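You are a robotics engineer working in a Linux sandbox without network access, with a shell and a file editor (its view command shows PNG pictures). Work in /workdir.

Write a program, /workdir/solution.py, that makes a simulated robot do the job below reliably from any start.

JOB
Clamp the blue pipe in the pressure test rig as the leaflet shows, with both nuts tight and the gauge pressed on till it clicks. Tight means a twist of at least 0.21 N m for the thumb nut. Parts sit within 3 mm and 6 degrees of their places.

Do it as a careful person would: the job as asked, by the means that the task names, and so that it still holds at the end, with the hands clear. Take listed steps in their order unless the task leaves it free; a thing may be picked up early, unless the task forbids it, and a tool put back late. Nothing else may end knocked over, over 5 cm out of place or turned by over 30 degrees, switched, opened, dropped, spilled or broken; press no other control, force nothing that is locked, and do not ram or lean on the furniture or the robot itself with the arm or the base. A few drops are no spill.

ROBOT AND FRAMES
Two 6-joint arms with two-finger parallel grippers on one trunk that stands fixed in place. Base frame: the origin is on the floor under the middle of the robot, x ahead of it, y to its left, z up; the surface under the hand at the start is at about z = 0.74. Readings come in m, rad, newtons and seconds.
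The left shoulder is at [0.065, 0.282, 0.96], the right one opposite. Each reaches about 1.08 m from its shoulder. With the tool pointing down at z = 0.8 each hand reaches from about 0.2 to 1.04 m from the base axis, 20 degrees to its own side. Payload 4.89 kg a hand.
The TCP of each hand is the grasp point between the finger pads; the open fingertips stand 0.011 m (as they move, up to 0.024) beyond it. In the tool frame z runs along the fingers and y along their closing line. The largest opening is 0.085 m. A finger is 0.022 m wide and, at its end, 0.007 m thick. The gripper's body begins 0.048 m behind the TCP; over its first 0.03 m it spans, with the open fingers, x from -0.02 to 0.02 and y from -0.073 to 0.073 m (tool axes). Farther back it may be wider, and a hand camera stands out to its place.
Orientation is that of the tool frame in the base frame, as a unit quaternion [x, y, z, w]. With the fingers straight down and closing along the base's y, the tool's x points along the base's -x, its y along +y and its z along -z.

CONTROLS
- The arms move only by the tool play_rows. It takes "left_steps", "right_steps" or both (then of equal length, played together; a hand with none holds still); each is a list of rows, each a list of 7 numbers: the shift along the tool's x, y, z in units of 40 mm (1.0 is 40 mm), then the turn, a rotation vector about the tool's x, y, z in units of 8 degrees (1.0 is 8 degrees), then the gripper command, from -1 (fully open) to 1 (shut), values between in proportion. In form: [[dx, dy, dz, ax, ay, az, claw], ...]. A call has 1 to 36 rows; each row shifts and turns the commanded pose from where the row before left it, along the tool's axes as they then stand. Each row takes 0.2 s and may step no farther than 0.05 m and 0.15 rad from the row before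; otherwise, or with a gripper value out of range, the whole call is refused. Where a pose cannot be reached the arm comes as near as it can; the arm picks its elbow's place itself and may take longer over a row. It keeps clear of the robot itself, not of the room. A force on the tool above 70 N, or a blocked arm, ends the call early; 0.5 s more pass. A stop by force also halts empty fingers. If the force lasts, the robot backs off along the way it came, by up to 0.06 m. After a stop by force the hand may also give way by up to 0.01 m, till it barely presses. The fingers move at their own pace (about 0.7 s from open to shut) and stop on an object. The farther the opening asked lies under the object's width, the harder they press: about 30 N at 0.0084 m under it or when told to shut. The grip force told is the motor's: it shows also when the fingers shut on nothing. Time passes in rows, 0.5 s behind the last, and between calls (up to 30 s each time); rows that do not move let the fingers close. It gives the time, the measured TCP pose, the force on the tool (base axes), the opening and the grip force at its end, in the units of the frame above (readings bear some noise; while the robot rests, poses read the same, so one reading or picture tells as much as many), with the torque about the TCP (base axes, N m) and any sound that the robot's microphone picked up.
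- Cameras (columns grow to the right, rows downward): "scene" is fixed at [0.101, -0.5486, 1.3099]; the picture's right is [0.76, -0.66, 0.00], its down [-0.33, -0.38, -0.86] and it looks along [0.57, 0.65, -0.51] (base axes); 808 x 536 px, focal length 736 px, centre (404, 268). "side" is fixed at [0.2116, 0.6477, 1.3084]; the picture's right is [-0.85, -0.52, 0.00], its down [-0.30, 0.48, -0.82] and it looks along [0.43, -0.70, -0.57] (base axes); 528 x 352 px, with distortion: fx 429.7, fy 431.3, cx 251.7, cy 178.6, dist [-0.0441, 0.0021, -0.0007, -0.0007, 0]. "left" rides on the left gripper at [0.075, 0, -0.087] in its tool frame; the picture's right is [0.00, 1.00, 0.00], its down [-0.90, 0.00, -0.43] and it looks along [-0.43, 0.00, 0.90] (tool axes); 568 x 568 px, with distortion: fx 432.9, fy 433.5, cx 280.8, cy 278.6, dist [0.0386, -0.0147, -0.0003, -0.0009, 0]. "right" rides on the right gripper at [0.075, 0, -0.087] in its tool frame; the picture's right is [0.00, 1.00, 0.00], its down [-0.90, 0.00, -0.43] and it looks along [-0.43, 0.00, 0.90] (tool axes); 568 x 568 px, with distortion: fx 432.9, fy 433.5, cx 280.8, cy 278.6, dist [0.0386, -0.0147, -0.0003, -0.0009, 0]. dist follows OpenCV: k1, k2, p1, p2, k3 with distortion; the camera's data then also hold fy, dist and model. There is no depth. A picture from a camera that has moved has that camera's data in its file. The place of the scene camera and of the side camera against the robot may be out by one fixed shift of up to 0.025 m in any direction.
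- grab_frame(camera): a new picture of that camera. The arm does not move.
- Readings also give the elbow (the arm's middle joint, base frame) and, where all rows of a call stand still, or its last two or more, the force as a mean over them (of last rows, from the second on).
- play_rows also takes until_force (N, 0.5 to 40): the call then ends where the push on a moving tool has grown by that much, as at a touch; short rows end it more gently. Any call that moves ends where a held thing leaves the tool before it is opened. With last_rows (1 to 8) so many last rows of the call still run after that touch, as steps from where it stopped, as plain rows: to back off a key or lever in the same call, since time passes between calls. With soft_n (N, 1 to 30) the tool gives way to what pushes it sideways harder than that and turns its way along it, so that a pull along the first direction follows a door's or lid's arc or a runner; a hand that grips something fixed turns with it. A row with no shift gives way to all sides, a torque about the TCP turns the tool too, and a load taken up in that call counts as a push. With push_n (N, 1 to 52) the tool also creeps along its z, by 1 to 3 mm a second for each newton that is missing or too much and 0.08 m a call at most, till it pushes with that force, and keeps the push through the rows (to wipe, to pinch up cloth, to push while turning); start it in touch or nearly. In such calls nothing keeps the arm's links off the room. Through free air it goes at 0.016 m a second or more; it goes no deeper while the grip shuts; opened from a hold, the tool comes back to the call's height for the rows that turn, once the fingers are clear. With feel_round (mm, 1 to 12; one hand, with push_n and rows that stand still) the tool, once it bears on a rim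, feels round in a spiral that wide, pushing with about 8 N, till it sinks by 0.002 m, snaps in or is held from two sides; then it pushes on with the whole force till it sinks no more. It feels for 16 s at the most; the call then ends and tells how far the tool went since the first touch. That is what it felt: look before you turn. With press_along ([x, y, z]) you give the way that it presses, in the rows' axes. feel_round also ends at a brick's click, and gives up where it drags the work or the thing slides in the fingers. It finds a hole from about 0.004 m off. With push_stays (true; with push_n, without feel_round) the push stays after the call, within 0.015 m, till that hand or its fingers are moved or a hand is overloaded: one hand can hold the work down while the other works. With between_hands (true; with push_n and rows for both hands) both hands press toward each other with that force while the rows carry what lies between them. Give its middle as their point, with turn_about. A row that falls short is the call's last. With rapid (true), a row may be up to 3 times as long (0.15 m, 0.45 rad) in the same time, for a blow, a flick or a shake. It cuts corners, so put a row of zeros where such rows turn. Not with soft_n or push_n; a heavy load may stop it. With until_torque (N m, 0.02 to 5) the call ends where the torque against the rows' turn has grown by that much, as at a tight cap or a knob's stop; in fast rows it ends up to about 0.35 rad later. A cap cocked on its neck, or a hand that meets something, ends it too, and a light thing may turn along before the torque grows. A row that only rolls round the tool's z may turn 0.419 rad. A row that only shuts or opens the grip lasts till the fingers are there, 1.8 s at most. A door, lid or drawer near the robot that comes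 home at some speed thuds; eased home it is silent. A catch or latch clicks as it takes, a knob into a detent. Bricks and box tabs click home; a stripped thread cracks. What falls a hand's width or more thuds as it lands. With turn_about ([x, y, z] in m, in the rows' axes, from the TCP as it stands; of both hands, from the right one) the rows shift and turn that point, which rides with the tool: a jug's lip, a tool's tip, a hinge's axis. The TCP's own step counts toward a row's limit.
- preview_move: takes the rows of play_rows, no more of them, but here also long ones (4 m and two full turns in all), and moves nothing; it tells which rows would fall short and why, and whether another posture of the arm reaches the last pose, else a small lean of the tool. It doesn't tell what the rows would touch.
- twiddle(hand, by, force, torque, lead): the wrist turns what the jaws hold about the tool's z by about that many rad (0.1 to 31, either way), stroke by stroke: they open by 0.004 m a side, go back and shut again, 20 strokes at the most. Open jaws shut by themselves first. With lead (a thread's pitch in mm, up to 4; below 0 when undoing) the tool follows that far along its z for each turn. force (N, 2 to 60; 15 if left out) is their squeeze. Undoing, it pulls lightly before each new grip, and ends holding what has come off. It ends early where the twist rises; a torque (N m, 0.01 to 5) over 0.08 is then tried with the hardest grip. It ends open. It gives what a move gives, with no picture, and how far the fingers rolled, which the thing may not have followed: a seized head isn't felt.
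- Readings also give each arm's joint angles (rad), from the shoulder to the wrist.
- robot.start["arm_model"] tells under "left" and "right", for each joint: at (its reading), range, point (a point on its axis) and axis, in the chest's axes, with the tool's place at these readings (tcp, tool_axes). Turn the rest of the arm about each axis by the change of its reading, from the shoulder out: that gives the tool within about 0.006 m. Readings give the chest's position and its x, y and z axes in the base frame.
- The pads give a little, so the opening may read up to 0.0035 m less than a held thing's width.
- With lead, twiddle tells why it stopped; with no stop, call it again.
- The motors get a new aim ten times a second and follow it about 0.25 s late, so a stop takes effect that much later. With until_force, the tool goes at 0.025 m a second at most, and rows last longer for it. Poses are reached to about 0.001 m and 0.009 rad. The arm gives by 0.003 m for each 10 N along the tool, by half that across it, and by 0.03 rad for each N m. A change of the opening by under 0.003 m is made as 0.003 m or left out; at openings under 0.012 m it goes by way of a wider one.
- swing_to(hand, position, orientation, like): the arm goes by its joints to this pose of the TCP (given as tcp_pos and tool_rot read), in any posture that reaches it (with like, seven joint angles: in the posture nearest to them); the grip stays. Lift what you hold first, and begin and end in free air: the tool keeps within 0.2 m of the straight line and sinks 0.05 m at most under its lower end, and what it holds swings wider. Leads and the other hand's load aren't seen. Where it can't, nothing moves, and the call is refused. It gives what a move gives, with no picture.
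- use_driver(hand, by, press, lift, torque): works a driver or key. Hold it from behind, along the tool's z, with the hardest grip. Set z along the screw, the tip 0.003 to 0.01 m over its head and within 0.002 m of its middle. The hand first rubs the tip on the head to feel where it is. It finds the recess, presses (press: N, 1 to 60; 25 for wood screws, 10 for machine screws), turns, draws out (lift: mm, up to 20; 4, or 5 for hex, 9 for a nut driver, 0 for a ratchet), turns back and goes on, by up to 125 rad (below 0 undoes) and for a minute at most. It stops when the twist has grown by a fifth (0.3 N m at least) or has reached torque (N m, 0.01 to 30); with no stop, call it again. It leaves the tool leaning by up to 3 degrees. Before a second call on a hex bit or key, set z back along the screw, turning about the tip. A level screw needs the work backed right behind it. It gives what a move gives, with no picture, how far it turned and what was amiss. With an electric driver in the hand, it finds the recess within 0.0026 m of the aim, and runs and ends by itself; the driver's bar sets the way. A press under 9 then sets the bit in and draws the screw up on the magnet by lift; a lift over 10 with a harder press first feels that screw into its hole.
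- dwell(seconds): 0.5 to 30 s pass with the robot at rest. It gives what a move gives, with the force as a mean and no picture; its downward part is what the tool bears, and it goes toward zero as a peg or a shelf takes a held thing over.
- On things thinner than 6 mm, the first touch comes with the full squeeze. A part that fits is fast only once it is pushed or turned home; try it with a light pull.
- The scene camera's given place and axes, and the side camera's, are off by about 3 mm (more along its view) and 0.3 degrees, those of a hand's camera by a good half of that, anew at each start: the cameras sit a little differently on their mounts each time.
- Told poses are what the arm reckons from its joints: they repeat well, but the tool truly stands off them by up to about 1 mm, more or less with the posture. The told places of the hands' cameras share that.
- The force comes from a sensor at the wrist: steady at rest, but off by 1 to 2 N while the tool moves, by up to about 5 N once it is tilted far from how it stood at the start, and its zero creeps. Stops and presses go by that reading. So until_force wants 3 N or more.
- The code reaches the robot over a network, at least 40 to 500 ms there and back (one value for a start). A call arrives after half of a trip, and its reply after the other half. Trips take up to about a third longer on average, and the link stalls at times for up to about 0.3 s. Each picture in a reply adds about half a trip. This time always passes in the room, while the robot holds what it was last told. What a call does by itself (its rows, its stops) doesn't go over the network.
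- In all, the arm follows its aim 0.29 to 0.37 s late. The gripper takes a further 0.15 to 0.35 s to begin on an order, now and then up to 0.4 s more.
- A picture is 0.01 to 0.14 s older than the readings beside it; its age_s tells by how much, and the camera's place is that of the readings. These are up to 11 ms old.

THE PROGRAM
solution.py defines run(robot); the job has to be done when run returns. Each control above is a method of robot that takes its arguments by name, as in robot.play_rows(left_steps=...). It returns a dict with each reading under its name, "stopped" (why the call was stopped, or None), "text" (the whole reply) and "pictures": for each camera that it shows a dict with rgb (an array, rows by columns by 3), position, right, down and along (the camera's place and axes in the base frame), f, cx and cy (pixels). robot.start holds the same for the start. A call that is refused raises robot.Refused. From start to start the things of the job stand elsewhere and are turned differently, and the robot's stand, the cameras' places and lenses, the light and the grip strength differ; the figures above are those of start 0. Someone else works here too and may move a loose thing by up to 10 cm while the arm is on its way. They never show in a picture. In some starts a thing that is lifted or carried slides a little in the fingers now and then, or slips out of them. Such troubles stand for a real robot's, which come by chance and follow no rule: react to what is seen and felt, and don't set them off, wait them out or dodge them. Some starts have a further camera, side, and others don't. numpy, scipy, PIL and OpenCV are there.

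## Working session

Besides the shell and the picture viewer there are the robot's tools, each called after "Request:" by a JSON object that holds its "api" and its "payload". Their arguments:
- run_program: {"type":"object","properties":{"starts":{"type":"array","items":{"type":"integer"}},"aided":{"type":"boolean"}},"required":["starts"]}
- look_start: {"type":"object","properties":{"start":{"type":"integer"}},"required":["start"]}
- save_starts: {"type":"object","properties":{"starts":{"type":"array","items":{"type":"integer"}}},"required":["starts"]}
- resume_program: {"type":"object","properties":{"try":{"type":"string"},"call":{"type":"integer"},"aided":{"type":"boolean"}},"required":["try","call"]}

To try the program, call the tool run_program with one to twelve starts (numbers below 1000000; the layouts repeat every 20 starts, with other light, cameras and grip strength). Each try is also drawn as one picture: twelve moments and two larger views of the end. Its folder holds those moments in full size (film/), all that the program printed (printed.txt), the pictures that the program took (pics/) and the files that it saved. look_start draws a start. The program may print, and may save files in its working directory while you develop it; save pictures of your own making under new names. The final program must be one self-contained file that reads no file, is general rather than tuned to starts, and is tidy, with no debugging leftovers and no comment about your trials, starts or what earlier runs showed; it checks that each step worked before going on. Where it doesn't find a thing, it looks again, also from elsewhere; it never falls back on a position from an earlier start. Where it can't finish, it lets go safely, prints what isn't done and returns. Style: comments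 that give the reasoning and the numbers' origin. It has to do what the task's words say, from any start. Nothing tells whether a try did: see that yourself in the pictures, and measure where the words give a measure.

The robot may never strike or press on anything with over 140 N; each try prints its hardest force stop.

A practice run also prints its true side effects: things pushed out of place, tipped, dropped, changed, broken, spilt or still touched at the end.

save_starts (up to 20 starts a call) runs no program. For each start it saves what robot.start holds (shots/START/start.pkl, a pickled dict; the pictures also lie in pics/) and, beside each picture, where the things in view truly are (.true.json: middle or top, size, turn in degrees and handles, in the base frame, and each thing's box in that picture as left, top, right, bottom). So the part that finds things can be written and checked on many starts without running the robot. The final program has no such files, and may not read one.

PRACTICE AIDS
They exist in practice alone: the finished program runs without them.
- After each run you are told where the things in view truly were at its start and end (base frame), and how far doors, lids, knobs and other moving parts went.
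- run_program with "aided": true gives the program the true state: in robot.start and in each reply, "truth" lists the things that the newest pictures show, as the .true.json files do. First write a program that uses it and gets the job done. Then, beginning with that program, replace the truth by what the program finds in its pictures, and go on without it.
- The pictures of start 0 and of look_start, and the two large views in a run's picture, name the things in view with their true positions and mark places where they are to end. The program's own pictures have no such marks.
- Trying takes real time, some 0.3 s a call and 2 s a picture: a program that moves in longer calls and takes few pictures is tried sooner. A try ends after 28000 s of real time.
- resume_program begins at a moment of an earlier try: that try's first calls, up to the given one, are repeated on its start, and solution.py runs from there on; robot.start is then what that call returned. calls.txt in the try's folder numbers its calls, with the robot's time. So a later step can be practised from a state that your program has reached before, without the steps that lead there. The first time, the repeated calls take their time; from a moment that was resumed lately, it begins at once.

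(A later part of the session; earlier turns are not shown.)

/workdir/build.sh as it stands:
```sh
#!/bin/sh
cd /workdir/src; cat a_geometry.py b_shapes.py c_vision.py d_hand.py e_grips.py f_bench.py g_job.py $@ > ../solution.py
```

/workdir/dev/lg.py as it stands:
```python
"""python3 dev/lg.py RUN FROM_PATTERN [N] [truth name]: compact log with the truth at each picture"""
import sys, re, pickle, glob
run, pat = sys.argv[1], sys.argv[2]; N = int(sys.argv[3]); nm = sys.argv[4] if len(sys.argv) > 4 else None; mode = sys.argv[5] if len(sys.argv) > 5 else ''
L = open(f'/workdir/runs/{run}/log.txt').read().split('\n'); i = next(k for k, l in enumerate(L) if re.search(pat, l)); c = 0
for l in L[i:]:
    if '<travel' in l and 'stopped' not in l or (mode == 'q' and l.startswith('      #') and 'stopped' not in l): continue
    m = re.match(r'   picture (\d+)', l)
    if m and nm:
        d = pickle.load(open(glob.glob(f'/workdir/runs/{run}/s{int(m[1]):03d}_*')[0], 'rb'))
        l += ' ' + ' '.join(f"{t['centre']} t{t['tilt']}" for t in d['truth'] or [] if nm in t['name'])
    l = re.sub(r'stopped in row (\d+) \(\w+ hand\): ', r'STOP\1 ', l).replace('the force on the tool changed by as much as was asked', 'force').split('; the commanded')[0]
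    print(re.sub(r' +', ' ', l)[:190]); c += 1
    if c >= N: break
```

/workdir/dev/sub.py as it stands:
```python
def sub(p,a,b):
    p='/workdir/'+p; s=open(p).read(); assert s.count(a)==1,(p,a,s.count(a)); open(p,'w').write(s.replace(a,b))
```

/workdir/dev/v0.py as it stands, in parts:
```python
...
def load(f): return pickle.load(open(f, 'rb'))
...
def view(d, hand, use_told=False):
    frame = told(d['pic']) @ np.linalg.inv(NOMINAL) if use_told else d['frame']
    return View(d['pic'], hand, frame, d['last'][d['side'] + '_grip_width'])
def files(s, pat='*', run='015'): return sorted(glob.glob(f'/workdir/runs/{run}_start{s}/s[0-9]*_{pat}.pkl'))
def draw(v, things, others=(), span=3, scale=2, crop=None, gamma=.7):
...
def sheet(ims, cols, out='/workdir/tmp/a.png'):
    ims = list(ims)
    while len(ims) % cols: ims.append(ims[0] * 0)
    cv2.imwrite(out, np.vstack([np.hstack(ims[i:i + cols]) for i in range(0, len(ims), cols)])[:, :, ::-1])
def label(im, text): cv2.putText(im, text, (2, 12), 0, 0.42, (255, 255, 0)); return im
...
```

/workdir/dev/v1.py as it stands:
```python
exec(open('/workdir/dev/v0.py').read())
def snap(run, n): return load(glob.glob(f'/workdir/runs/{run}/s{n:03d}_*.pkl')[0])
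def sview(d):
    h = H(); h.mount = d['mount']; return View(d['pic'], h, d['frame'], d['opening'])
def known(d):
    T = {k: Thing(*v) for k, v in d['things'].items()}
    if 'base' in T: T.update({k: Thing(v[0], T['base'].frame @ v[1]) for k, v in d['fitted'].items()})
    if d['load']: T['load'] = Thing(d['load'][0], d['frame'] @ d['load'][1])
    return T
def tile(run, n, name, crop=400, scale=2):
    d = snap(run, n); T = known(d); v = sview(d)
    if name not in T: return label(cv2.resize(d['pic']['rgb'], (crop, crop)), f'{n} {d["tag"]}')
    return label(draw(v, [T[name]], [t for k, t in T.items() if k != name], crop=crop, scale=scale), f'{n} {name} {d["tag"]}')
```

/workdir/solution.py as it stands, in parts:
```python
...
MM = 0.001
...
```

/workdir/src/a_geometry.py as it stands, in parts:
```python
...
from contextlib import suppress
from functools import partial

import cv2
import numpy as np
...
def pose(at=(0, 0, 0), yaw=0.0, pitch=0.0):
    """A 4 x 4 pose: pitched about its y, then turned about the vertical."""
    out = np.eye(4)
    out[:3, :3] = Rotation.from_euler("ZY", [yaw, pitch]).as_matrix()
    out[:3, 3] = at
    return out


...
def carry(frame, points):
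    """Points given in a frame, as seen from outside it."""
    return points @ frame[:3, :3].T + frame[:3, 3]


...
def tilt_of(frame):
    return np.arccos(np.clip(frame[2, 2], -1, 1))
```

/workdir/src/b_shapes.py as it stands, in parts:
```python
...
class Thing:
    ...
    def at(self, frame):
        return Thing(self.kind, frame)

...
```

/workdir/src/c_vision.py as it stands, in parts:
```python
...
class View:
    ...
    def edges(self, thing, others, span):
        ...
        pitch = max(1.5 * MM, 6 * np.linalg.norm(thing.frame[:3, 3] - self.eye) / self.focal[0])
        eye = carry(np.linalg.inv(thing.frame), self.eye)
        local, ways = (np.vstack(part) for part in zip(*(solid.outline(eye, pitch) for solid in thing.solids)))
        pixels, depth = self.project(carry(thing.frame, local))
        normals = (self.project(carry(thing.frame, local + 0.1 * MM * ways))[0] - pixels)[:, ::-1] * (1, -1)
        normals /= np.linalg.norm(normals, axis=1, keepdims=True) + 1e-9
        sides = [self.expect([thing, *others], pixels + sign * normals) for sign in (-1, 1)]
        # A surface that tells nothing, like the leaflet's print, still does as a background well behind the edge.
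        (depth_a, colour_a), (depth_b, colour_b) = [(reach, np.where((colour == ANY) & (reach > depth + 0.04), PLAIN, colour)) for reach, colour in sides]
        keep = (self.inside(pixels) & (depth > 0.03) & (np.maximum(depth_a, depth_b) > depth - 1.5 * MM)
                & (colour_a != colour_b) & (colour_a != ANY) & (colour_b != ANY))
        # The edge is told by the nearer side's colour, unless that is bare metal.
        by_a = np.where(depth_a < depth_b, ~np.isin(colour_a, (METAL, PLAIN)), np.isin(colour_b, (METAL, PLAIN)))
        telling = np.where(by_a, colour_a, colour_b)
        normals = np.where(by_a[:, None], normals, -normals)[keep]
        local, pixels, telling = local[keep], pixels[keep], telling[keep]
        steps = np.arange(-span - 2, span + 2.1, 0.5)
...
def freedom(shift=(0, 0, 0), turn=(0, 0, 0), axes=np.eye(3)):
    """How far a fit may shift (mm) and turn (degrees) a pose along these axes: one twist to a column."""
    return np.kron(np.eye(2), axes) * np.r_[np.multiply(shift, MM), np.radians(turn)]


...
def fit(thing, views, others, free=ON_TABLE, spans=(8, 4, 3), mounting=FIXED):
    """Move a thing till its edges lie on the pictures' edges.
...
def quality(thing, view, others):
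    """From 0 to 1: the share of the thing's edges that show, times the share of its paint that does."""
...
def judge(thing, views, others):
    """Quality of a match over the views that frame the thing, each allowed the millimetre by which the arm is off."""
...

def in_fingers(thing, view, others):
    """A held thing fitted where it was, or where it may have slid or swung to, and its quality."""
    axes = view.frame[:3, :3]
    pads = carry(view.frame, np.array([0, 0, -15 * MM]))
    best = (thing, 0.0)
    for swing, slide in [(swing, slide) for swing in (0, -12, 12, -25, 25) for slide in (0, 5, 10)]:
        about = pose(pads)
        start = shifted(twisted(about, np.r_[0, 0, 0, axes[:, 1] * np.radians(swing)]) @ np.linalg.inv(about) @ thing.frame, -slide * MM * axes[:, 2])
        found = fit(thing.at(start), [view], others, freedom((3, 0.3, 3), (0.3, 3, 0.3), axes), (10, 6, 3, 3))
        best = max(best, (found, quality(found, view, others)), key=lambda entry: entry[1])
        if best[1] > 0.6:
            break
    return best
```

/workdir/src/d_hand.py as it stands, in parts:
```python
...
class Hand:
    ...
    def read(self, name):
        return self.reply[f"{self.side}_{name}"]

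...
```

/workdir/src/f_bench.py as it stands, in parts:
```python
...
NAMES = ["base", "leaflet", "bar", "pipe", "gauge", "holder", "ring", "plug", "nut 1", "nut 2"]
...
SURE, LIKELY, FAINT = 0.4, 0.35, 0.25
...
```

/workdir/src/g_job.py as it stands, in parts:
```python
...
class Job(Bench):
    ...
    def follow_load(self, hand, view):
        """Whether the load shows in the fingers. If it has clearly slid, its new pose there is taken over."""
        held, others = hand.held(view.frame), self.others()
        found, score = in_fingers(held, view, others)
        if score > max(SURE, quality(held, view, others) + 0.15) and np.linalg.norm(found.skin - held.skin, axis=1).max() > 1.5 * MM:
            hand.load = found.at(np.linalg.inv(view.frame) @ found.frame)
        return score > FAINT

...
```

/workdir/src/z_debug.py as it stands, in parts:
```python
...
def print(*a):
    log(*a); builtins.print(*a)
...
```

View /workdir/tmp/a.png

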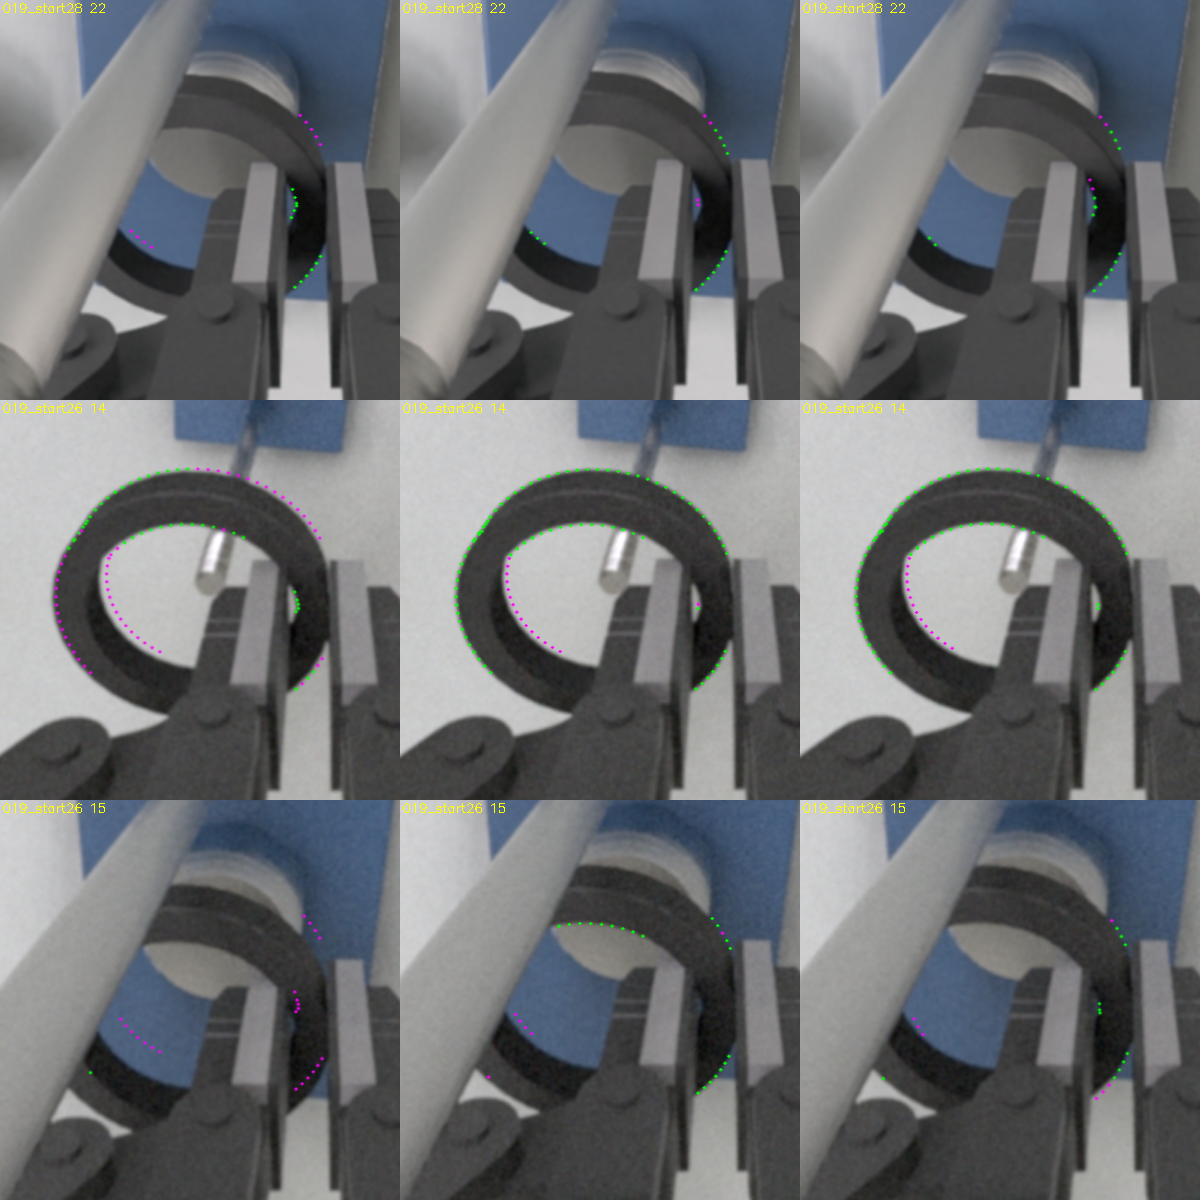

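```bash
cd /workdir; cat > tmp/t21.py <<'E'
exec(open('/workdir/dev/v1.py').read())
HH=dict(ring=5,pipe=55,plug=26,bar=6,nut=7.25,gauge=25)
def helddata(pat):
    for f in sorted(glob.glob(f'/workdir/runs/{pat}/s[0-9]*.pkl')):
        if 'check_load' not in f and 'set_down' not in f: continue
        d=load(f); T=known(d); held=T.pop('load'); mid=carry(held.frame,np.array([0,0,HH[held.kind]*MM]))
        ts=[t for t in d['truth'] or [] if NAMES.get(t['name'])==held.kind]
        if not ts: continue
        t=min(ts,key=lambda t:np.linalg.norm(mid-t['centre'])); yield f,d,held,list(T.values()),t
def err(th,t,ax): return ((t['centre']-carry(th.frame,np.array([0,0,HH[th.kind]*MM])))@ax/MM).round(1)
E
python3 - <<'E'
exec(open('/workdir/tmp/t21.py').read())
n=0
for f,d,held,others,t in helddata('01[789]_start*'):
    e=err(held,t,d['frame'][:3,:3]); n+=1; dt=t['tilt']-np.degrees(tilt_of(held.frame))
    if np.abs(e).max()>1.7 or abs(dt)>2.5: print(f.split('runs/')[1][:30],held.kind,e,round(dt))
print(n)
E
ls runs/016_start3 | sed 's/s[0-9]*_//' | sort | uniq -c; sed -n 1,40p tmp/t13.py
```

```text
017_start0/s035_check_load-put bar [-2.1  0.1 -0.3] 1
017_start0/s036_check_load-put bar [-2.4  0.3  0.2] 1
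017_start0/s058_check_load-put nut [ 2.2  0.3 -0.1] 180
017_start0/s059_check_load-put nut [2.6 0.  0.9] 180
017_start0/s060_check_load-put nut [ 2.3  0.7 -0.3] 180
018_start0/s046_set_down-unloa gauge [-1.7 -0.2 -8.7] 4
018_start0/s047_set_down-unloa gauge [ 1.9 -0.7 -7.6] -12
018_start0/s053_set_down-unloa gauge [ 0.   0.6 -2.2] -1
019_start21/s044_set_down-unlo nut [-5.   0.2  5. ] 0
019_start21/s050_set_down-unlo nut [ 1.5 -0.6 -2.5] 2
019_start21/s056_set_down-unlo nut [-5.4  0.2  5. ] 0
019_start21/s062_set_down-unlo nut [ 1.2 -0.3 -2.2] 2
019_start21/s068_set_down-unlo nut [-5.3  0.   4.4] 0
019_start26/s015_check_load-pu ring [-0.1 -0.3  6.3] 0
019_start26/s016_check_load-pu ring [-1.7  0.1  3.5] 11
019_start26/s017_check_load-pu ring [-2.5  0.1  3.8] 12
019_start26/s023_set_down-unlo ring [ 0.7 -0.   4.3] -1
019_start28/s023_check_load-pu ring [-2.6  0.4  2.7] 12
141
exec(open('/workdir/dev/v0.py').read())
import collections
E = collections.defaultdict(list)
SEAT = dict(ring=18, pipe=28, plug=124, bar=148, nut=167, gauge=160)
for s in range(12):
    hands, bases = calibrated(s)
    for f in files(s):
        d = load(f); tag = d['tag'].split()
        if tag[0] not in sys.argv: continue
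        kind = tag[1]; v = view(d, hands[d['side']]); T = [(Thing(k, F), t) for k, F, t in truths(d) if k in SHAPES and k != 'leaflet']
        t, tr = min([a for a in T if a[0].kind == kind], key=lambda a: apart(a[0].frame, v.frame), default=(None, None))
        if t is None: continue
        others = [a[0] for a in T if a[0] is not t]; D = np.linalg.inv(v.frame)
        if tag[0] == 'done':
            b = bases[d['side']]; others = [b] + [o for o in others if o.kind != 'base']
            st = t.at(pose((*t.frame[:2, 3] + (.001, -.001), TABLE + SEAT[kind] * MM), yaw_of(t.frame)))
            t2 = fit(st, [v], others, freedom((3, 3, 3), (3, 3, 3)), (10, 6, 3)); q = quality(t2, v, others)
        else:
            if kind == 'ring' and abs(d['held'][1][1, 3]) < .01: continue
            t2, q = in_fingers(Thing(kind, v.frame @ d['held'][1]), v, others)
        h = np.array([0, 0, SKINS[kind][:, 2].max() / 2])
        e = np.r_[(carry(D, carry(t2.frame, h)) - carry(D, np.array(tr['centre']))) / MM, np.degrees((D @ t2.frame)[:2, 2]), q]
        if tr['tilt'] > 2 or q < .55 or np.abs(e[:3]).max() > 2.5: print(s, d['n'], d['tag'], e, 'tilt', tr['tilt'], 'w', d['last'][d['side'] + '_grip_width'])
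        else: E[kind, tag[0] if tag[0] == 'done' else 'held'].append(e)
for k in sorted(E): print(k, len(E[k]), np.median(E[k], 0), np.std(E[k], 0), np.min(E[k], 0)[-1].round(2))ls: cannot access 'runs/016_start3': No such file or directory
```

```bash
cd /workdir; grep -A22 "picture 13" runs/019_start26/log.txt | cut -c1-170; python3 - <<'E'
exec(open('/workdir/dev/v0.py').read())
# truth-era: how held parts moved against the hand
import collections
HH=dict(ring=5,pipe=55,plug=26,bar=6,nut=7.25,gauge=25); n=0
for f in sorted(glob.glob('/workdir/runs/01[56]_start*/s[0-9]*.pkl')):
    if not any(k in f for k in ('held','over','low','carr','rig','entry')): continue
    d=load(f)
    if not d.get('held'): continue
    kind=d['held'][0].split()[0]; F=d['frame']@d['held'][1]; mid=carry(F,np.array([0,0,HH[kind]*MM]))
    ts=[t for t in d['truth'] or [] if NAMES.get(t['name'])==kind]
    if not ts: continue
    t=min(ts,key=lambda t:np.linalg.norm(mid-t['centre'])); e=((t['centre']-mid)@d['frame'][:3,:3]/MM).round(1); n+=1
    if (np.abs(e).max()>2.5 or t['tilt']>2) and np.abs(e).max()<30: print(f.split('runs/')[1][:40],kind,e,t['tilt'])
print(n)
E
```

```text
   picture 13 check-pick
  CONFIRM ring True q 0.84 [0.6091 0.1817 0.74  ] yaw 43 tilt 0.0 [0.1 0.1 0. ]
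      #35   67.2 r grip<pick<handle [0.5931 0.197  0.7684] yaw 47 tilt 0.3 F [-1.1, 0.3, -0.4] Tz 0.0 w 0.0092 34.0
      #36   68.4 r move<go<pick [0.5928 0.1968 0.7881] yaw 47 tilt 0.3 F [-0.4, 0.1, -1.0] Tz -0.02 w 0.0092 34.2
      #37   71.0 r move<go<travel [0.5935 0.1962 0.9686] yaw 47 tilt 0.3 F [-0.4, 0.0, -1.1] Tz -0.02 w 0.0092 33.4
      #38   76.8 r move<go<travel [ 0.5222 -0.3818  0.9725] yaw -71 tilt 0.2 F [0.0, -0.2, -0.5] Tz 0.0 w 0.0087 33.9
   picture 14 check_load-put_on
  HELD ring q 0.77 was 0.55 [ 0.5 -0.7 -0.1] -0.7
  SIGHT ring q 0.88 [0.3 0.5 0. ] [ 0.4923 -0.3594  0.758 ] yaw 104 tilt 0.0
      #40   78.8 r move<go<put_on [ 0.513  -0.3519  0.9729] yaw -72 tilt 0.3 F [-0.6, -0.3, -1.0] Tz -0.01 w 0.0087 33.8
      #41   85.4 r move<go<put_on [ 0.5131 -0.3522  0.8359] yaw -72 tilt 0.3 F [-0.1, 0.7, -0.5] Tz 0.0 w 0.0087 33.5
   picture 15 check_load-put_on
  HELD ring q 0.60 was 0.03 [ 3.5 -0.6  3.2] -12.2
  SLID ring [ 3.5 -0.6  3.2] -12.2
      #43   87.9 r move<go<settle [ 0.5145 -0.3529  0.8222] yaw -72 tilt 11.3 F [0.4, 1.8, 2.8] Tz 0.05 w 0.0087 34.0
      #44   89.1 r move<go<settle [ 0.5146 -0.3541  0.8214] yaw -72 tilt 10.6 F [-0.6, 5.0, 14.3] Tz 0.0 w 0.0087 34.0
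      #45   90.3 r move<go<settle [ 0.5146 -0.3522  0.8138] yaw -71 tilt 11.4 F [2.8, 5.9, 4.8] Tz 0.15 w 0.0087 34.1
      #46   91.9 r force<lower<put_on [ 0.5145 -0.3524  0.8135] yaw -72 tilt 11.4 F [2.2, 5.8, 4.3] Tz 0.1 w 0.0087 33.4
      #47   93.3 r move<lower<put_on [ 0.5148 -0.3522  0.8125] yaw -71 tilt 11.4 F [1.9, 4.0, -0.1] Tz 0.1 w 0.0087 33.6 stopped in row 3 (right hand): the force on the t
      #48   94.9 r force<lower<put_on [ 0.514  -0.3526  0.8134] yaw -72 tilt 11.6 F [2.3, 6.2, 0.5] Tz 0.05 w 0.0087 34.0
      #49   96.0 r move<lower<put_on [ 0.514  -0.3527  0.8134] yaw -72 tilt 11.7 F [2.6, 5.5, 0.3] Tz 0.08 w 0.0087 33.7
      #50   97.6 r move<lower<put_on [ 0.5147 -0.3529  0.8121] yaw -71 tilt 11.4 F [2.4, 4.8, 1.4] Tz 0.09 w 0.0087 34.1 stopped in row 4 (right hand): the force on the t
      #51   99.1 r force<lower<put_on [ 0.5142 -0.3529  0.813 ] yaw -72 tilt 11.5 F [2.7, 6.0, 1.2] Tz 0.08 w 0.0087 33.7
015_start5/s083_over_gauge.pkl gauge [ 0.1  0.1 -7.4] 0
70
```

```bash
cd /workdir; python3 dev/lg.py 019_start26 'picture 22' 34 ring | cut -c1-160;  python3 - <<'E'
exec(open('/workdir/dev/v1.py').read())
sheet([label(cv2.resize(snap(R,n)['pic']['rgb'],(400,400)),f'{R} {n}') for R,n in [('019_start26',23),('019_start26',24),('019_start26',25),('019_start28',23),('019_start28',24),('019_start28',30)]],3)
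E
```

```text
 picture 22 check_load-put_on [0.497, -0.363, 0.794] t1
 HELD ring q 0.71 was 0.57 [-1.5 -0. 1.9] 0.2
 #112 223.2 r move<put_on<handle [ 0.5275 -0.3533 0.8061] yaw -77 tilt 1.4 F [0.6, 0.7, 1.6] Tz -0.01 w 0.0087 34.0 the right tool went since the first touch: [
 #113 224.7 r force<lower<put_on [ 0.5273 -0.3535 0.8059] yaw -77 tilt 1.3 F [-0.2, -0.2, 0.0] Tz -0.01 w 0.0087 33.6
 #114 226.2 r move<lower<put_on [ 0.5274 -0.3536 0.8058] yaw -77 tilt 1.5 F [0.0, -0.6, 0.7] Tz 0.0 w 0.0087 33.7 STOP3 force
 #115 227.9 r force<lower<put_on [ 0.5274 -0.3535 0.8058] yaw -77 tilt 1.5 F [0.0, -0.5, 0.6] Tz 0.0 w 0.0087 34.0
 #116 229.1 r move<lower<put_on [ 0.5274 -0.3535 0.8058] yaw -77 tilt 1.5 F [0.1, -0.4, 0.6] Tz 0.0 w 0.0087 34.0
 #117 230.6 r move<lower<put_on [ 0.5275 -0.3536 0.8057] yaw -77 tilt 1.5 F [0.1, 0.1, 0.5] Tz -0.01 w 0.0087 33.7 STOP4 force
 LOWER ring left 2.0
 #118 231.8 r grip<unload<handle [ 0.5275 -0.3536 0.8058] yaw -77 tilt 1.5 F [0.0, -0.1, 0.0] Tz -0.01 w 0.0087 34.1
 picture 23 set_down-unload [0.441, 0.22, 0.796] t0
 HELD ring q 0.83 was 0.15 [ 0.2 -0.1 3.6] 0.2
 SLID ring [ 0.2 -0.1 3.6] 0.2
 #123 244.4 r move<go<set_down [0.42 0.2316 0.773 ] yaw 60 tilt 1.1 F [-0.7, -0.1, 0.1] Tz 0.0 w 0.0087 7.1
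 #124 246.4 r move<set_down<unload [0.4204 0.2316 0.7641] yaw 60 tilt 1.0 F [0.1, -0.1, 0.7] Tz 0.0 w 0.0067 30.6 STOP6 force
 #125 248.0 r grip<release<set_down [0.4204 0.2316 0.7643] yaw 60 tilt 1.0 F [0.5, -0.1, 0.3] Tz 0.0 w 0.0221 0.1
Trying again: the ring doesn't go on.
 #128 256.4 r grip<look_down<locate [ 0.4992 -0.3622 0.9816] yaw -10 tilt 0.3 F [0.3, -0.2, -0.6] Tz -0.02 w 0.0832 0.1
 picture 24 look_down-locate [0.489, -0.419, 1.019] t26
 CONFIRM base True q 0.91 [ 0.4973 -0.3623 0.74 ] yaw 99 tilt 0.0 [0.3 0.2 0. ]
 picture 25 look_down-locate [0.485, 0.182, 1.015] t25
 CONFIRM ring False q 0.00 [0.44 0.22 0.74] yaw 60 tilt 0.0 [0. 0. 0.]
 picture 26 look_down-locate [0.486, 0.257, 1.016] t24
 CONFIRM ring False q 0.00 [0.44 0.22 0.74] yaw 60 tilt 0.0 [0. 0. 0.]
 picture 27 look_down-locate [0.41, 0.171, 1.017] t23
 CONFIRM ring False q 0.00 [0.44 0.22 0.74] yaw 60 tilt 0.0 [0. 0. 0.]
 FIND ring q 0.23 [0.2883 0.1332 0.7643] yaw 166 tilt 74.8 0s
 picture 28 look_down-locate [0.59, 0.158, 1.136] t23
 FIND ring q 0.23 [0.6165 0.0566 0.74 ] yaw 108 tilt 0.0 1s
 picture 29 look_down-locate [0.369, 0.167, 1.137] t23
 FIND ring q 0.06 [0.5787 0.6723 0.74 ] yaw -67 tilt 0.0 0s
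 picture 30 look_down-locate [0.45, -0.578, 1.116] t22
 FIND ring q 0.30 [1.0363 0.3102 0.7563] yaw -32 tilt 40.8 1s
 picture 31 look_down-locate [0.45, -0.578, 1.116] t22
```

View /workdir/tmp/a.png

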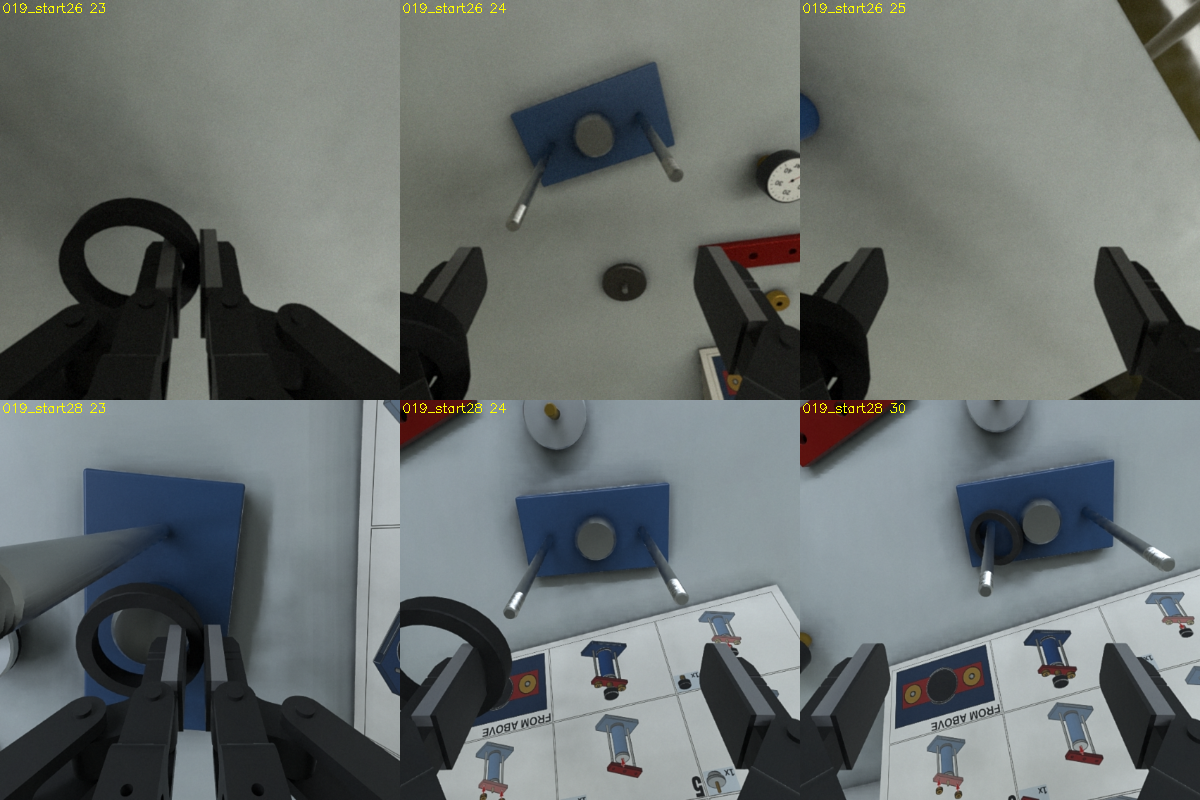

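```bash
cd /workdir; python3 - <<'E'
exec(open('dev/sub.py').read())
s=open('src/c_vision.py').read()
a=s.index('def in_fingers(')
s=s[:a]+'''def in_fingers(thing, view, others):
    """A held thing fitted where it was, or where it may have slid or swung to between the pads, and its quality.

    One picture tells a shift better than a swing, so a swing has to earn its place: 0.015 of quality a degree."""
    axes = view.frame[:3, :3]
    pads = view.frame @ pose((0, 0, -15 * MM))
    best = (thing, 0.0)
    for swing, x, z in product((0, -12, 12, -25, 25), (0, -6, 6), (0, -7, 7)):
        if best[1] > min(0.65, 0.9 - 0.015 * abs(swing)):
            break
        start = pads @ pose((x * MM, 0, z * MM), 0, np.radians(swing)) @ np.linalg.inv(pads) @ thing.frame
        found = fit(thing.at(start), [view], others, freedom((3, 0.5, 3), (0, 0.1 * abs(swing), 0), axes), (10, 6, 3, 3))
        swung = np.degrees(tilt_of(np.linalg.inv(thing.frame) @ found.frame))
        best = max(best, (found, quality(found, view, others) - 0.015 * swung), key=lambda entry: entry[1])
    return best
'''
open('src/c_vision.py','w').write(s)
sub('src/a_geometry.py','from functools import partial\n','from functools import partial\nfrom itertools import product\n')
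sub('src/c_vision.py','(reach > depth + 0.04)','(reach > depth + 0.015)')
E
cat > tmp/t22.py <<'E'
exec(open('/workdir/tmp/t21.py').read())
import collections
E=collections.defaultdict(list)
for f,d,held,others,t in helddata(sys.argv[1]):
    v=sview(d); ax=d['frame'][:3,:3]; t0=time.time(); r,q=in_fingers(held,v,others); q0=quality(held,v,others)
    take=q>max(.4,q0+.15) and np.linalg.norm(r.skin-held.skin,axis=1).max()>1.5*MM
    e0,e=err(held,t,ax),err(r,t,ax); dt=t['tilt']-np.degrees(tilt_of(r.frame))
    if take or np.abs(e0).max()>2.2 or np.abs(e).max()>2.2 or abs(dt)>2.5 or q<.45: print(f.split('runs/')[1][:16],held.kind,'take'*take,e0,e,f'{dt:.0f} q {q0:.2f} {q:.2f} {time.time()-t0:.1f}s')
    else: E[held.kind].append(np.r_[e0,e,q0,q])
for k in E: print(k,len(E[k]),np.mean(E[k],0),np.std(E[k],0))
E
python3 tmp/t22.py '01[789]_start*'
```

```text
Traceback (most recent call last):
  File "/workdir/tmp/t22.py", line 8, in <module>
    if take or np.abs(e0).max()>2.2 or np.abs(e).max()>2.2 or abs(dt)>2.5 or q<.45: print(f.split('runs/')[1][:16],held.kind,'take'*take,e0,e,f'{dt:.0f} q {q0:.2f} {q:.2f} {time.time()-t0:.1f}s')
                                                                                                                             ~~~~~~^~~~~
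TypeError: can't multiply sequence by non-int of type 'numpy.bool'
```

```bash
cd /workdir; sed -i "s/'take'\*take/'take'*int(take)/" tmp/t22.py; python3 tmp/t22.py '01[789]_start*'
```

```text
017_start0/s015_ ring take [0.3 0.  0.3] [ 0.4  0.2 -1.5] -0 q 0.35 0.84 0.0s
017_start0/s036_ bar  [-2.4  0.3  0.2] [-2.3  0.2  0.4] 1 q 0.83 0.88 0.0s
017_start0/s058_ nut  [ 2.2  0.3 -0.1] [0.  0.3 2.8] 180 q 0.55 0.67 0.0s
017_start0/s059_ nut  [2.6 0.  0.9] [0.5 0.1 3.7] 180 q 0.76 0.85 0.0s
017_start0/s060_ nut  [ 2.3  0.7 -0.3] [0.2 0.7 2.4] 180 q 0.67 0.72 0.0s
017_start0/s091_ gauge  [-0.4  0.6 -0.4] [-0.5  0.6 -0.3] -0 q 0.43 0.43 1.7s
018_start0/s046_ gauge take [-1.7 -0.2 -8.7] [-1.2 -0.2 -0.6] 4 q 0.14 0.74 0.1s
018_start0/s047_ gauge take [ 1.9 -0.7 -7.6] [-1.5 -0.8  0.9] 1 q 0.33 0.53 1.0s
018_start0/s053_ gauge take [ 0.   0.6 -2.2] [0.1 0.5 0.3] -1 q 0.41 0.85 0.0s
019_start20/s063 gauge  [-0.   0.7  0.7] [-0.   0.8  0.7] -0 q 0.43 0.43 1.6s
019_start21/s044 nut  [-5.   0.2  5. ] [-6.6  0.2  6.9] -0 q 0.34 0.40 1.5s
019_start21/s050 nut  [ 1.5 -0.6 -2.5] [ 1.6 -0.6 -2.1] 2 q 0.85 0.86 0.0s
019_start21/s056 nut  [-5.4  0.2  5. ] [-7.2  0.2  7.4] -0 q 0.44 0.42 1.4s
019_start21/s068 nut  [-5.3  0.   4.4] [-1.6 -0.  -3.4] 11 q 0.41 0.44 1.3s
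019_start25/s015 ring take [1.2 0.2 0.4] [-0.5  0.7  1.3] -0 q 0.21 0.80 0.0s
019_start26/s015 ring take [-0.1 -0.3  6.3] [-1.4  0.2  1.9] -0 q 0.02 0.75 0.0s
019_start26/s016 ring  [-1.7  0.1  3.5] [-8.5 -0.3 12.7] 11 q 0.21 0.32 1.4s
019_start26/s017 ring take [-2.5  0.1  3.8] [-0.2  0.4  0.2] 0 q 0.28 0.65 0.8s
019_start26/s023 ring take [ 0.7 -0.   4.3] [0.5 0.1 0.8] -1 q 0.15 0.85 0.0s
019_start27/s074 gauge  [-0.  0. -0.] [-0.5 -0.   0.1] -0 q 0.54 0.45 1.4s
019_start28/s023 ring take [-2.6  0.4  2.7] [-1.1  0.9 -0. ] 1 q 0.24 0.59 0.8s
ring 22 [ 0.04 -0.09  0.26 -0.3   0.17  0.5   0.67  0.8 ] [0.41 0.38 0.32 0.6  0.32 0.72 0.16 0.04]
pipe 16 [-0.05  0.18 -0.16  0.09  0.16 -0.44  0.87  0.88] [0.4  0.48 0.35 0.44 0.48 0.46 0.07 0.06]
plug 16 [-0.39  0.18  0.29 -0.15  0.12 -0.37  0.79  0.78] [0.36 0.36 0.3  0.34 0.33 0.52 0.05 0.06]
bar 18 [-0.54  0.14 -0.15 -0.51  0.16  0.12  0.84  0.88] [0.59 0.4  0.38 0.47 0.4  0.44 0.07 0.04]
nut 32 [-0.13  0.23  0.35  0.51  0.23 -0.5   0.76  0.75] [0.54 0.41 0.59 0.52 0.4  0.46 0.09 0.09]
gauge 16 [-0.2   0.17 -0.19 -0.25  0.14 -0.13  0.58  0.57] [0.51 0.38 0.48 0.35 0.34 0.47 0.11 0.14]
```

```bash
cd /workdir; python3 - <<'E'
exec(open('dev/sub.py').read())
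sub('src/g_job.py','max(SURE, quality(held, view, others) + 0.15)','max(SURE, judge(held, [view], others) + 0.15)')
sub('tmp/t22.py','q0=quality(held,v,others)','q0=judge(held,[v],others)')
E
python3 tmp/t22.py '01[789]_start*' | grep "take\|^[a-z]"; grep -h twiddle runs/019_start2[47]/log.txt | cut -c1-20,50-240| sed 's/stopped: the twist.*/!/'; python3 dev/lg.py 019_start27 'PLAN ring' 20 ring q
```

```text
017_start0/s058_ nut take [ 2.2  0.3 -0.1] [0.  0.3 2.8] 180 q 0.43 0.67 0.0s
017_start0/s059_ nut take [2.6 0.  0.9] [0.5 0.1 3.7] 180 q 0.61 0.85 0.0s
017_start0/s060_ nut take [ 2.3  0.7 -0.3] [0.2 0.7 2.4] 180 q 0.55 0.72 0.0s
018_start0/s046_ gauge take [-1.7 -0.2 -8.7] [-1.2 -0.2 -0.6] 4 q 0.13 0.74 0.1s
018_start0/s047_ gauge take [ 1.9 -0.7 -7.6] [-1.5 -0.8  0.9] 1 q 0.34 0.53 0.9s
018_start0/s053_ gauge take [ 0.   0.6 -2.2] [0.1 0.5 0.3] -1 q 0.58 0.85 0.0s
019_start25/s015 ring take [1.2 0.2 0.4] [-0.5  0.7  1.3] -0 q 0.22 0.80 0.0s
019_start26/s015 ring take [-0.1 -0.3  6.3] [-1.4  0.2  1.9] -0 q 0.02 0.75 0.0s
019_start26/s017 ring take [-2.5  0.1  3.8] [-0.2  0.4  0.2] 0 q 0.31 0.65 0.8s
019_start26/s023 ring take [ 0.7 -0.   4.3] [0.5 0.1 0.8] -1 q 0.15 0.85 0.0s
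019_start28/s023 ring take [-2.6  0.4  2.7] [-1.1  0.9 -0. ] 1 q 0.33 0.59 0.8s
ring 23 [ 0.05 -0.08  0.26 -0.27  0.17  0.41  0.79  0.8 ] [0.4  0.37 0.31 0.6  0.31 0.82 0.04 0.04]
pipe 16 [-0.05  0.18 -0.16  0.09  0.16 -0.44  0.87  0.88] [0.4  0.48 0.35 0.44 0.48 0.46 0.07 0.06]
plug 16 [-0.39  0.18  0.29 -0.15  0.12 -0.37  0.79  0.78] [0.36 0.36 0.3  0.34 0.33 0.52 0.06 0.06]
bar 18 [-0.54  0.14 -0.15 -0.51  0.16  0.12  0.84  0.88] [0.59 0.4  0.38 0.47 0.4  0.44 0.08 0.04]
nut 32 [-0.13  0.23  0.35  0.51  0.23 -0.5   0.76  0.75] [0.54 0.41 0.59 0.52 0.4  0.46 0.09 0.09]
gauge 16 [-0.2   0.17 -0.19 -0.25  0.14 -0.13  0.57  0.57] [0.51 0.38 0.48 0.35 0.34 0.47 0.14 0.14]
      #215  405.6 r  [ 0.6412 -0.022   0.9324] yaw -126 tilt 0.7 F [0.0, 0.1, 0.0] Tz 0.02 w 0.0414 0.0 fingers rolled: 18.326 strokes: 7
      #216  470.7 r  [ 0.6414 -0.0219  0.9294] yaw -123 tilt 0.9 F [-0.1, 0.0, 0.0] Tz 0.02 w 0.0414 0.0 fingers rolled: 15.673 strokes: 6
      #226  551.7 r  [0.6201 0.0697 0.9316] yaw -119 tilt 0.3 F [0.3, 0.1, 0.0] Tz -0.01 w 0.0414 0.1 fingers rolled: 18.326 strokes: 7
      #227  616.4 r  [0.6196 0.0697 0.9286] yaw -119 tilt 0.6 F [-0.1, 0.4, 0.1] Tz -0.02 w 0.0414 0.0 fingers rolled: 15.708 strokes: 6
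      #228  653.3 r  [0.6198 0.0697 0.9276] yaw 37 tilt 0.2 F [0.1, 0.0, 0.2] Tz 0.0 w 0.0414 0.1 fingers rolled: 3.944 strokes: 4 !
      #238  681.8 r  [ 0.6411 -0.022   0.9282] yaw -44 tilt 0.4 F [-0.4, -0.2, 0.5] Tz 0.0 w 0.0414 0.1 fingers rolled: 1.745 strokes: 3 !
      #248  736.5 r  [ 0.6415 -0.0218  0.9277] yaw 41 tilt 0.2 F [-0.2, 0.0, 0.3] Tz -0.02 w 0.0414 0.1 fingers rolled: 5.76 strokes: 5 !
      #258  761.7 r  [0.6204 0.0696 0.929 ] yaw 4 tilt 0.3 F [-0.3, 0.0, 0.2] Tz 0.0 w 0.0414 0.1 fingers rolled: 0.332 strokes: 2 !
      #268  786.2 r  [ 0.6417 -0.0219  0.9288] yaw 10 tilt 0.2 F [0.0, -0.6, 0.5] Tz 0.0 w 0.0414 0.1 fingers rolled: 0.122 strokes: 2 !
      #278  843.1 r  [0.6211 0.07   0.928 ] yaw 20 tilt 0.3 F [-0.2, 0.1, 0.2] Tz 0.01 w 0.0422 0.1 fingers rolled: 6.004 strokes: 6
      #288  867.3 r  [ 0.6424 -0.0218  0.9289] yaw 9 tilt 0.2 F [-0.1, 0.0, 0.2] Tz 0.0 w 0.0414 0.0 fingers rolled: 0.122 strokes: 2 !
      #298  910.8 r  [0.6202 0.0701 0.928 ] yaw 49 tilt 0.2 F [-0.2, -0.4, -0.1] Tz -0.02 w 0.0422 0.2 fingers rolled: 6.004 strokes: 4
      #308  935.3 r  [ 0.6418 -0.0217  0.9283] yaw 11 tilt 0.2 F [-0.2, -0.5, 0.0] Tz -0.01 w 0.0425 0.1 fingers rolled: 0.14 strokes: 2 !
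      #318  960.8 r  [0.6206 0.0696 0.9289] yaw 4 tilt 0.2 F [0.2, -0.2, 0.2] Tz -0.02 w 0.0414 0.2 fingers rolled: 0.332 strokes: 2 !
      #242  464.7 l  [0.4462 0.0623 0.9329] yaw -178 tilt 0.6 F [0.4, -0.3, 0.0] Tz 0.0 w 0.0421 0.0 fingers rolled: 18.326 strokes: 7
      #243  528.7 l  [0.4465 0.0626 0.9308] yaw -176 tilt 0.7 F [0.6, -0.2, 0.2] Tz 0.01 w 0.0421 0.0 fingers rolled: 15.673 strokes: 6
      #253  609.9 l  [0.3566 0.0368 0.9339] yaw 174 tilt 0.9 F [0.5, -0.2, 0.6] Tz 0.0 w 0.0418 0.1 fingers rolled: 18.326 strokes: 7
      #254  673.2 l  [0.3558 0.0365 0.9316] yaw 174 tilt 0.2 F [0.3, -0.5, 0.3] Tz 0.0 w 0.041 0.2 fingers rolled: 15.708 strokes: 6
      #255  709.3 l  [0.356  0.0365 0.9318] yaw -23 tilt 0.6 F [0.4, -0.4, 0.0] Tz 0.02 w 0.041 0.1 fingers rolled: 3.979 strokes: 4 !
      #265  739.7 l  [0.4465 0.0626 0.9286] yaw -107 tilt 0.1 F [0.4, -0.3, 0.6] Tz 0.0 w 0.0421 0.1 fingers rolled: 1.78 strokes: 3 !
      #275  770.7 l  [0.4458 0.063  0.9283] yaw -31 tilt 0.1 F [0.9, -0.5, 0.2] Tz 0.02 w 0.0418 0.1 fingers rolled: 0.803 strokes: 2 !
      #285  833.2 l  [0.3562 0.0364 0.9282] yaw -42 tilt 0.0 F [0.7, -0.4, 0.1] Tz 0.0 w 0.0421 0.1 fingers rolled: 6.004 strokes: 7
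      #295  858.0 l  [0.4467 0.0622 0.9283] yaw -40 tilt 0.0 F [1.1, -0.6, 0.8] Tz -0.02 w 0.0418 0.0 fingers rolled: 0.017 strokes: 2 !
      #305  884.6 l  [0.3557 0.0367 0.9282] yaw -57 tilt 0.3 F [0.6, -0.5, 0.2] Tz 0.03 w 0.0428 0.1 fingers rolled: 0.349 strokes: 2 !
PLAN ring left direct True thing tilt 0 hand [0.5229 0.2908 0.7684] yaw 2 tilt 0.0 pitch -0 opening 0.022 room 0.048 bonus 0.016
 picture 12 check-pick [0.436, 0.269, 0.745] t0
 CONFIRM ring False q 0.00 [0.5238 0.269 0.74 ] yaw 2 tilt 0.0 [0. 0. 0.]
Trying again: the ring is not where it was.
 picture 13 look_down-locate [0.436, 0.269, 0.745] t0
 CONFIRM base True q 0.93 [0.4009 0.0491 0.74 ] yaw -165 tilt 0.0 [-0.2 -0. 0. ]
 picture 14 look_down-locate [0.436, 0.269, 0.745] t0
 CONFIRM ring False q 0.00 [0.5238 0.269 0.74 ] yaw 2 tilt 0.0 [0. 0. 0.]
 picture 15 look_down-locate [0.436, 0.269, 0.745] t0
 CONFIRM ring False q 0.00 [0.5238 0.269 0.74 ] yaw 2 tilt 0.0 [0. 0. 0.]
 picture 16 look_down-locate [0.436, 0.269, 0.745] t0
 CONFIRM ring False q 0.00 [0.5238 0.269 0.74 ] yaw 2 tilt 0.0 [0. 0. 0.]
 FIND ring q 0.83 [0.4356 0.2685 0.74 ] yaw -157 tilt 0.0 1s
 picture 17 look_down-locate [0.436, 0.269, 0.745] t0
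 picture 18 look_down-locate [0.436, 0.269, 0.745] t0
 picture 19 look_down-locate [0.436, 0.269, 0.745] t0
 FIND ring q 0.85 [0.4358 0.2683 0.74 ] yaw -100 tilt 0.0 0s
PLAN ring left direct True thing tilt 0 hand [0.4337 0.29 0.7684] yaw 5 tilt 0.0 pitch -0 opening 0.022 room 0.090 bonus 0.016
 picture 20 check-pick [0.436, 0.269, 0.745] t0
 CONFIRM ring True q 0.93 [0.4354 0.2683 0.74 ] yaw 5 tilt 0.0 [-0.4 0. 0. ]
```

```bash
cd /workdir; ./build.sh z_debug.py; M=a python3 dev/mock2.py 6 | tail -3
```

```text
The pipe is clamped, both nuts are tight and the gauge has clicked on.
turns 1:34.0 2:39.0! 1:5.0! 1:0.0! 2:0.0! cpu 28
start ['6'] t 415 [18, 28, 124, 148, 160, 160, 162]
```

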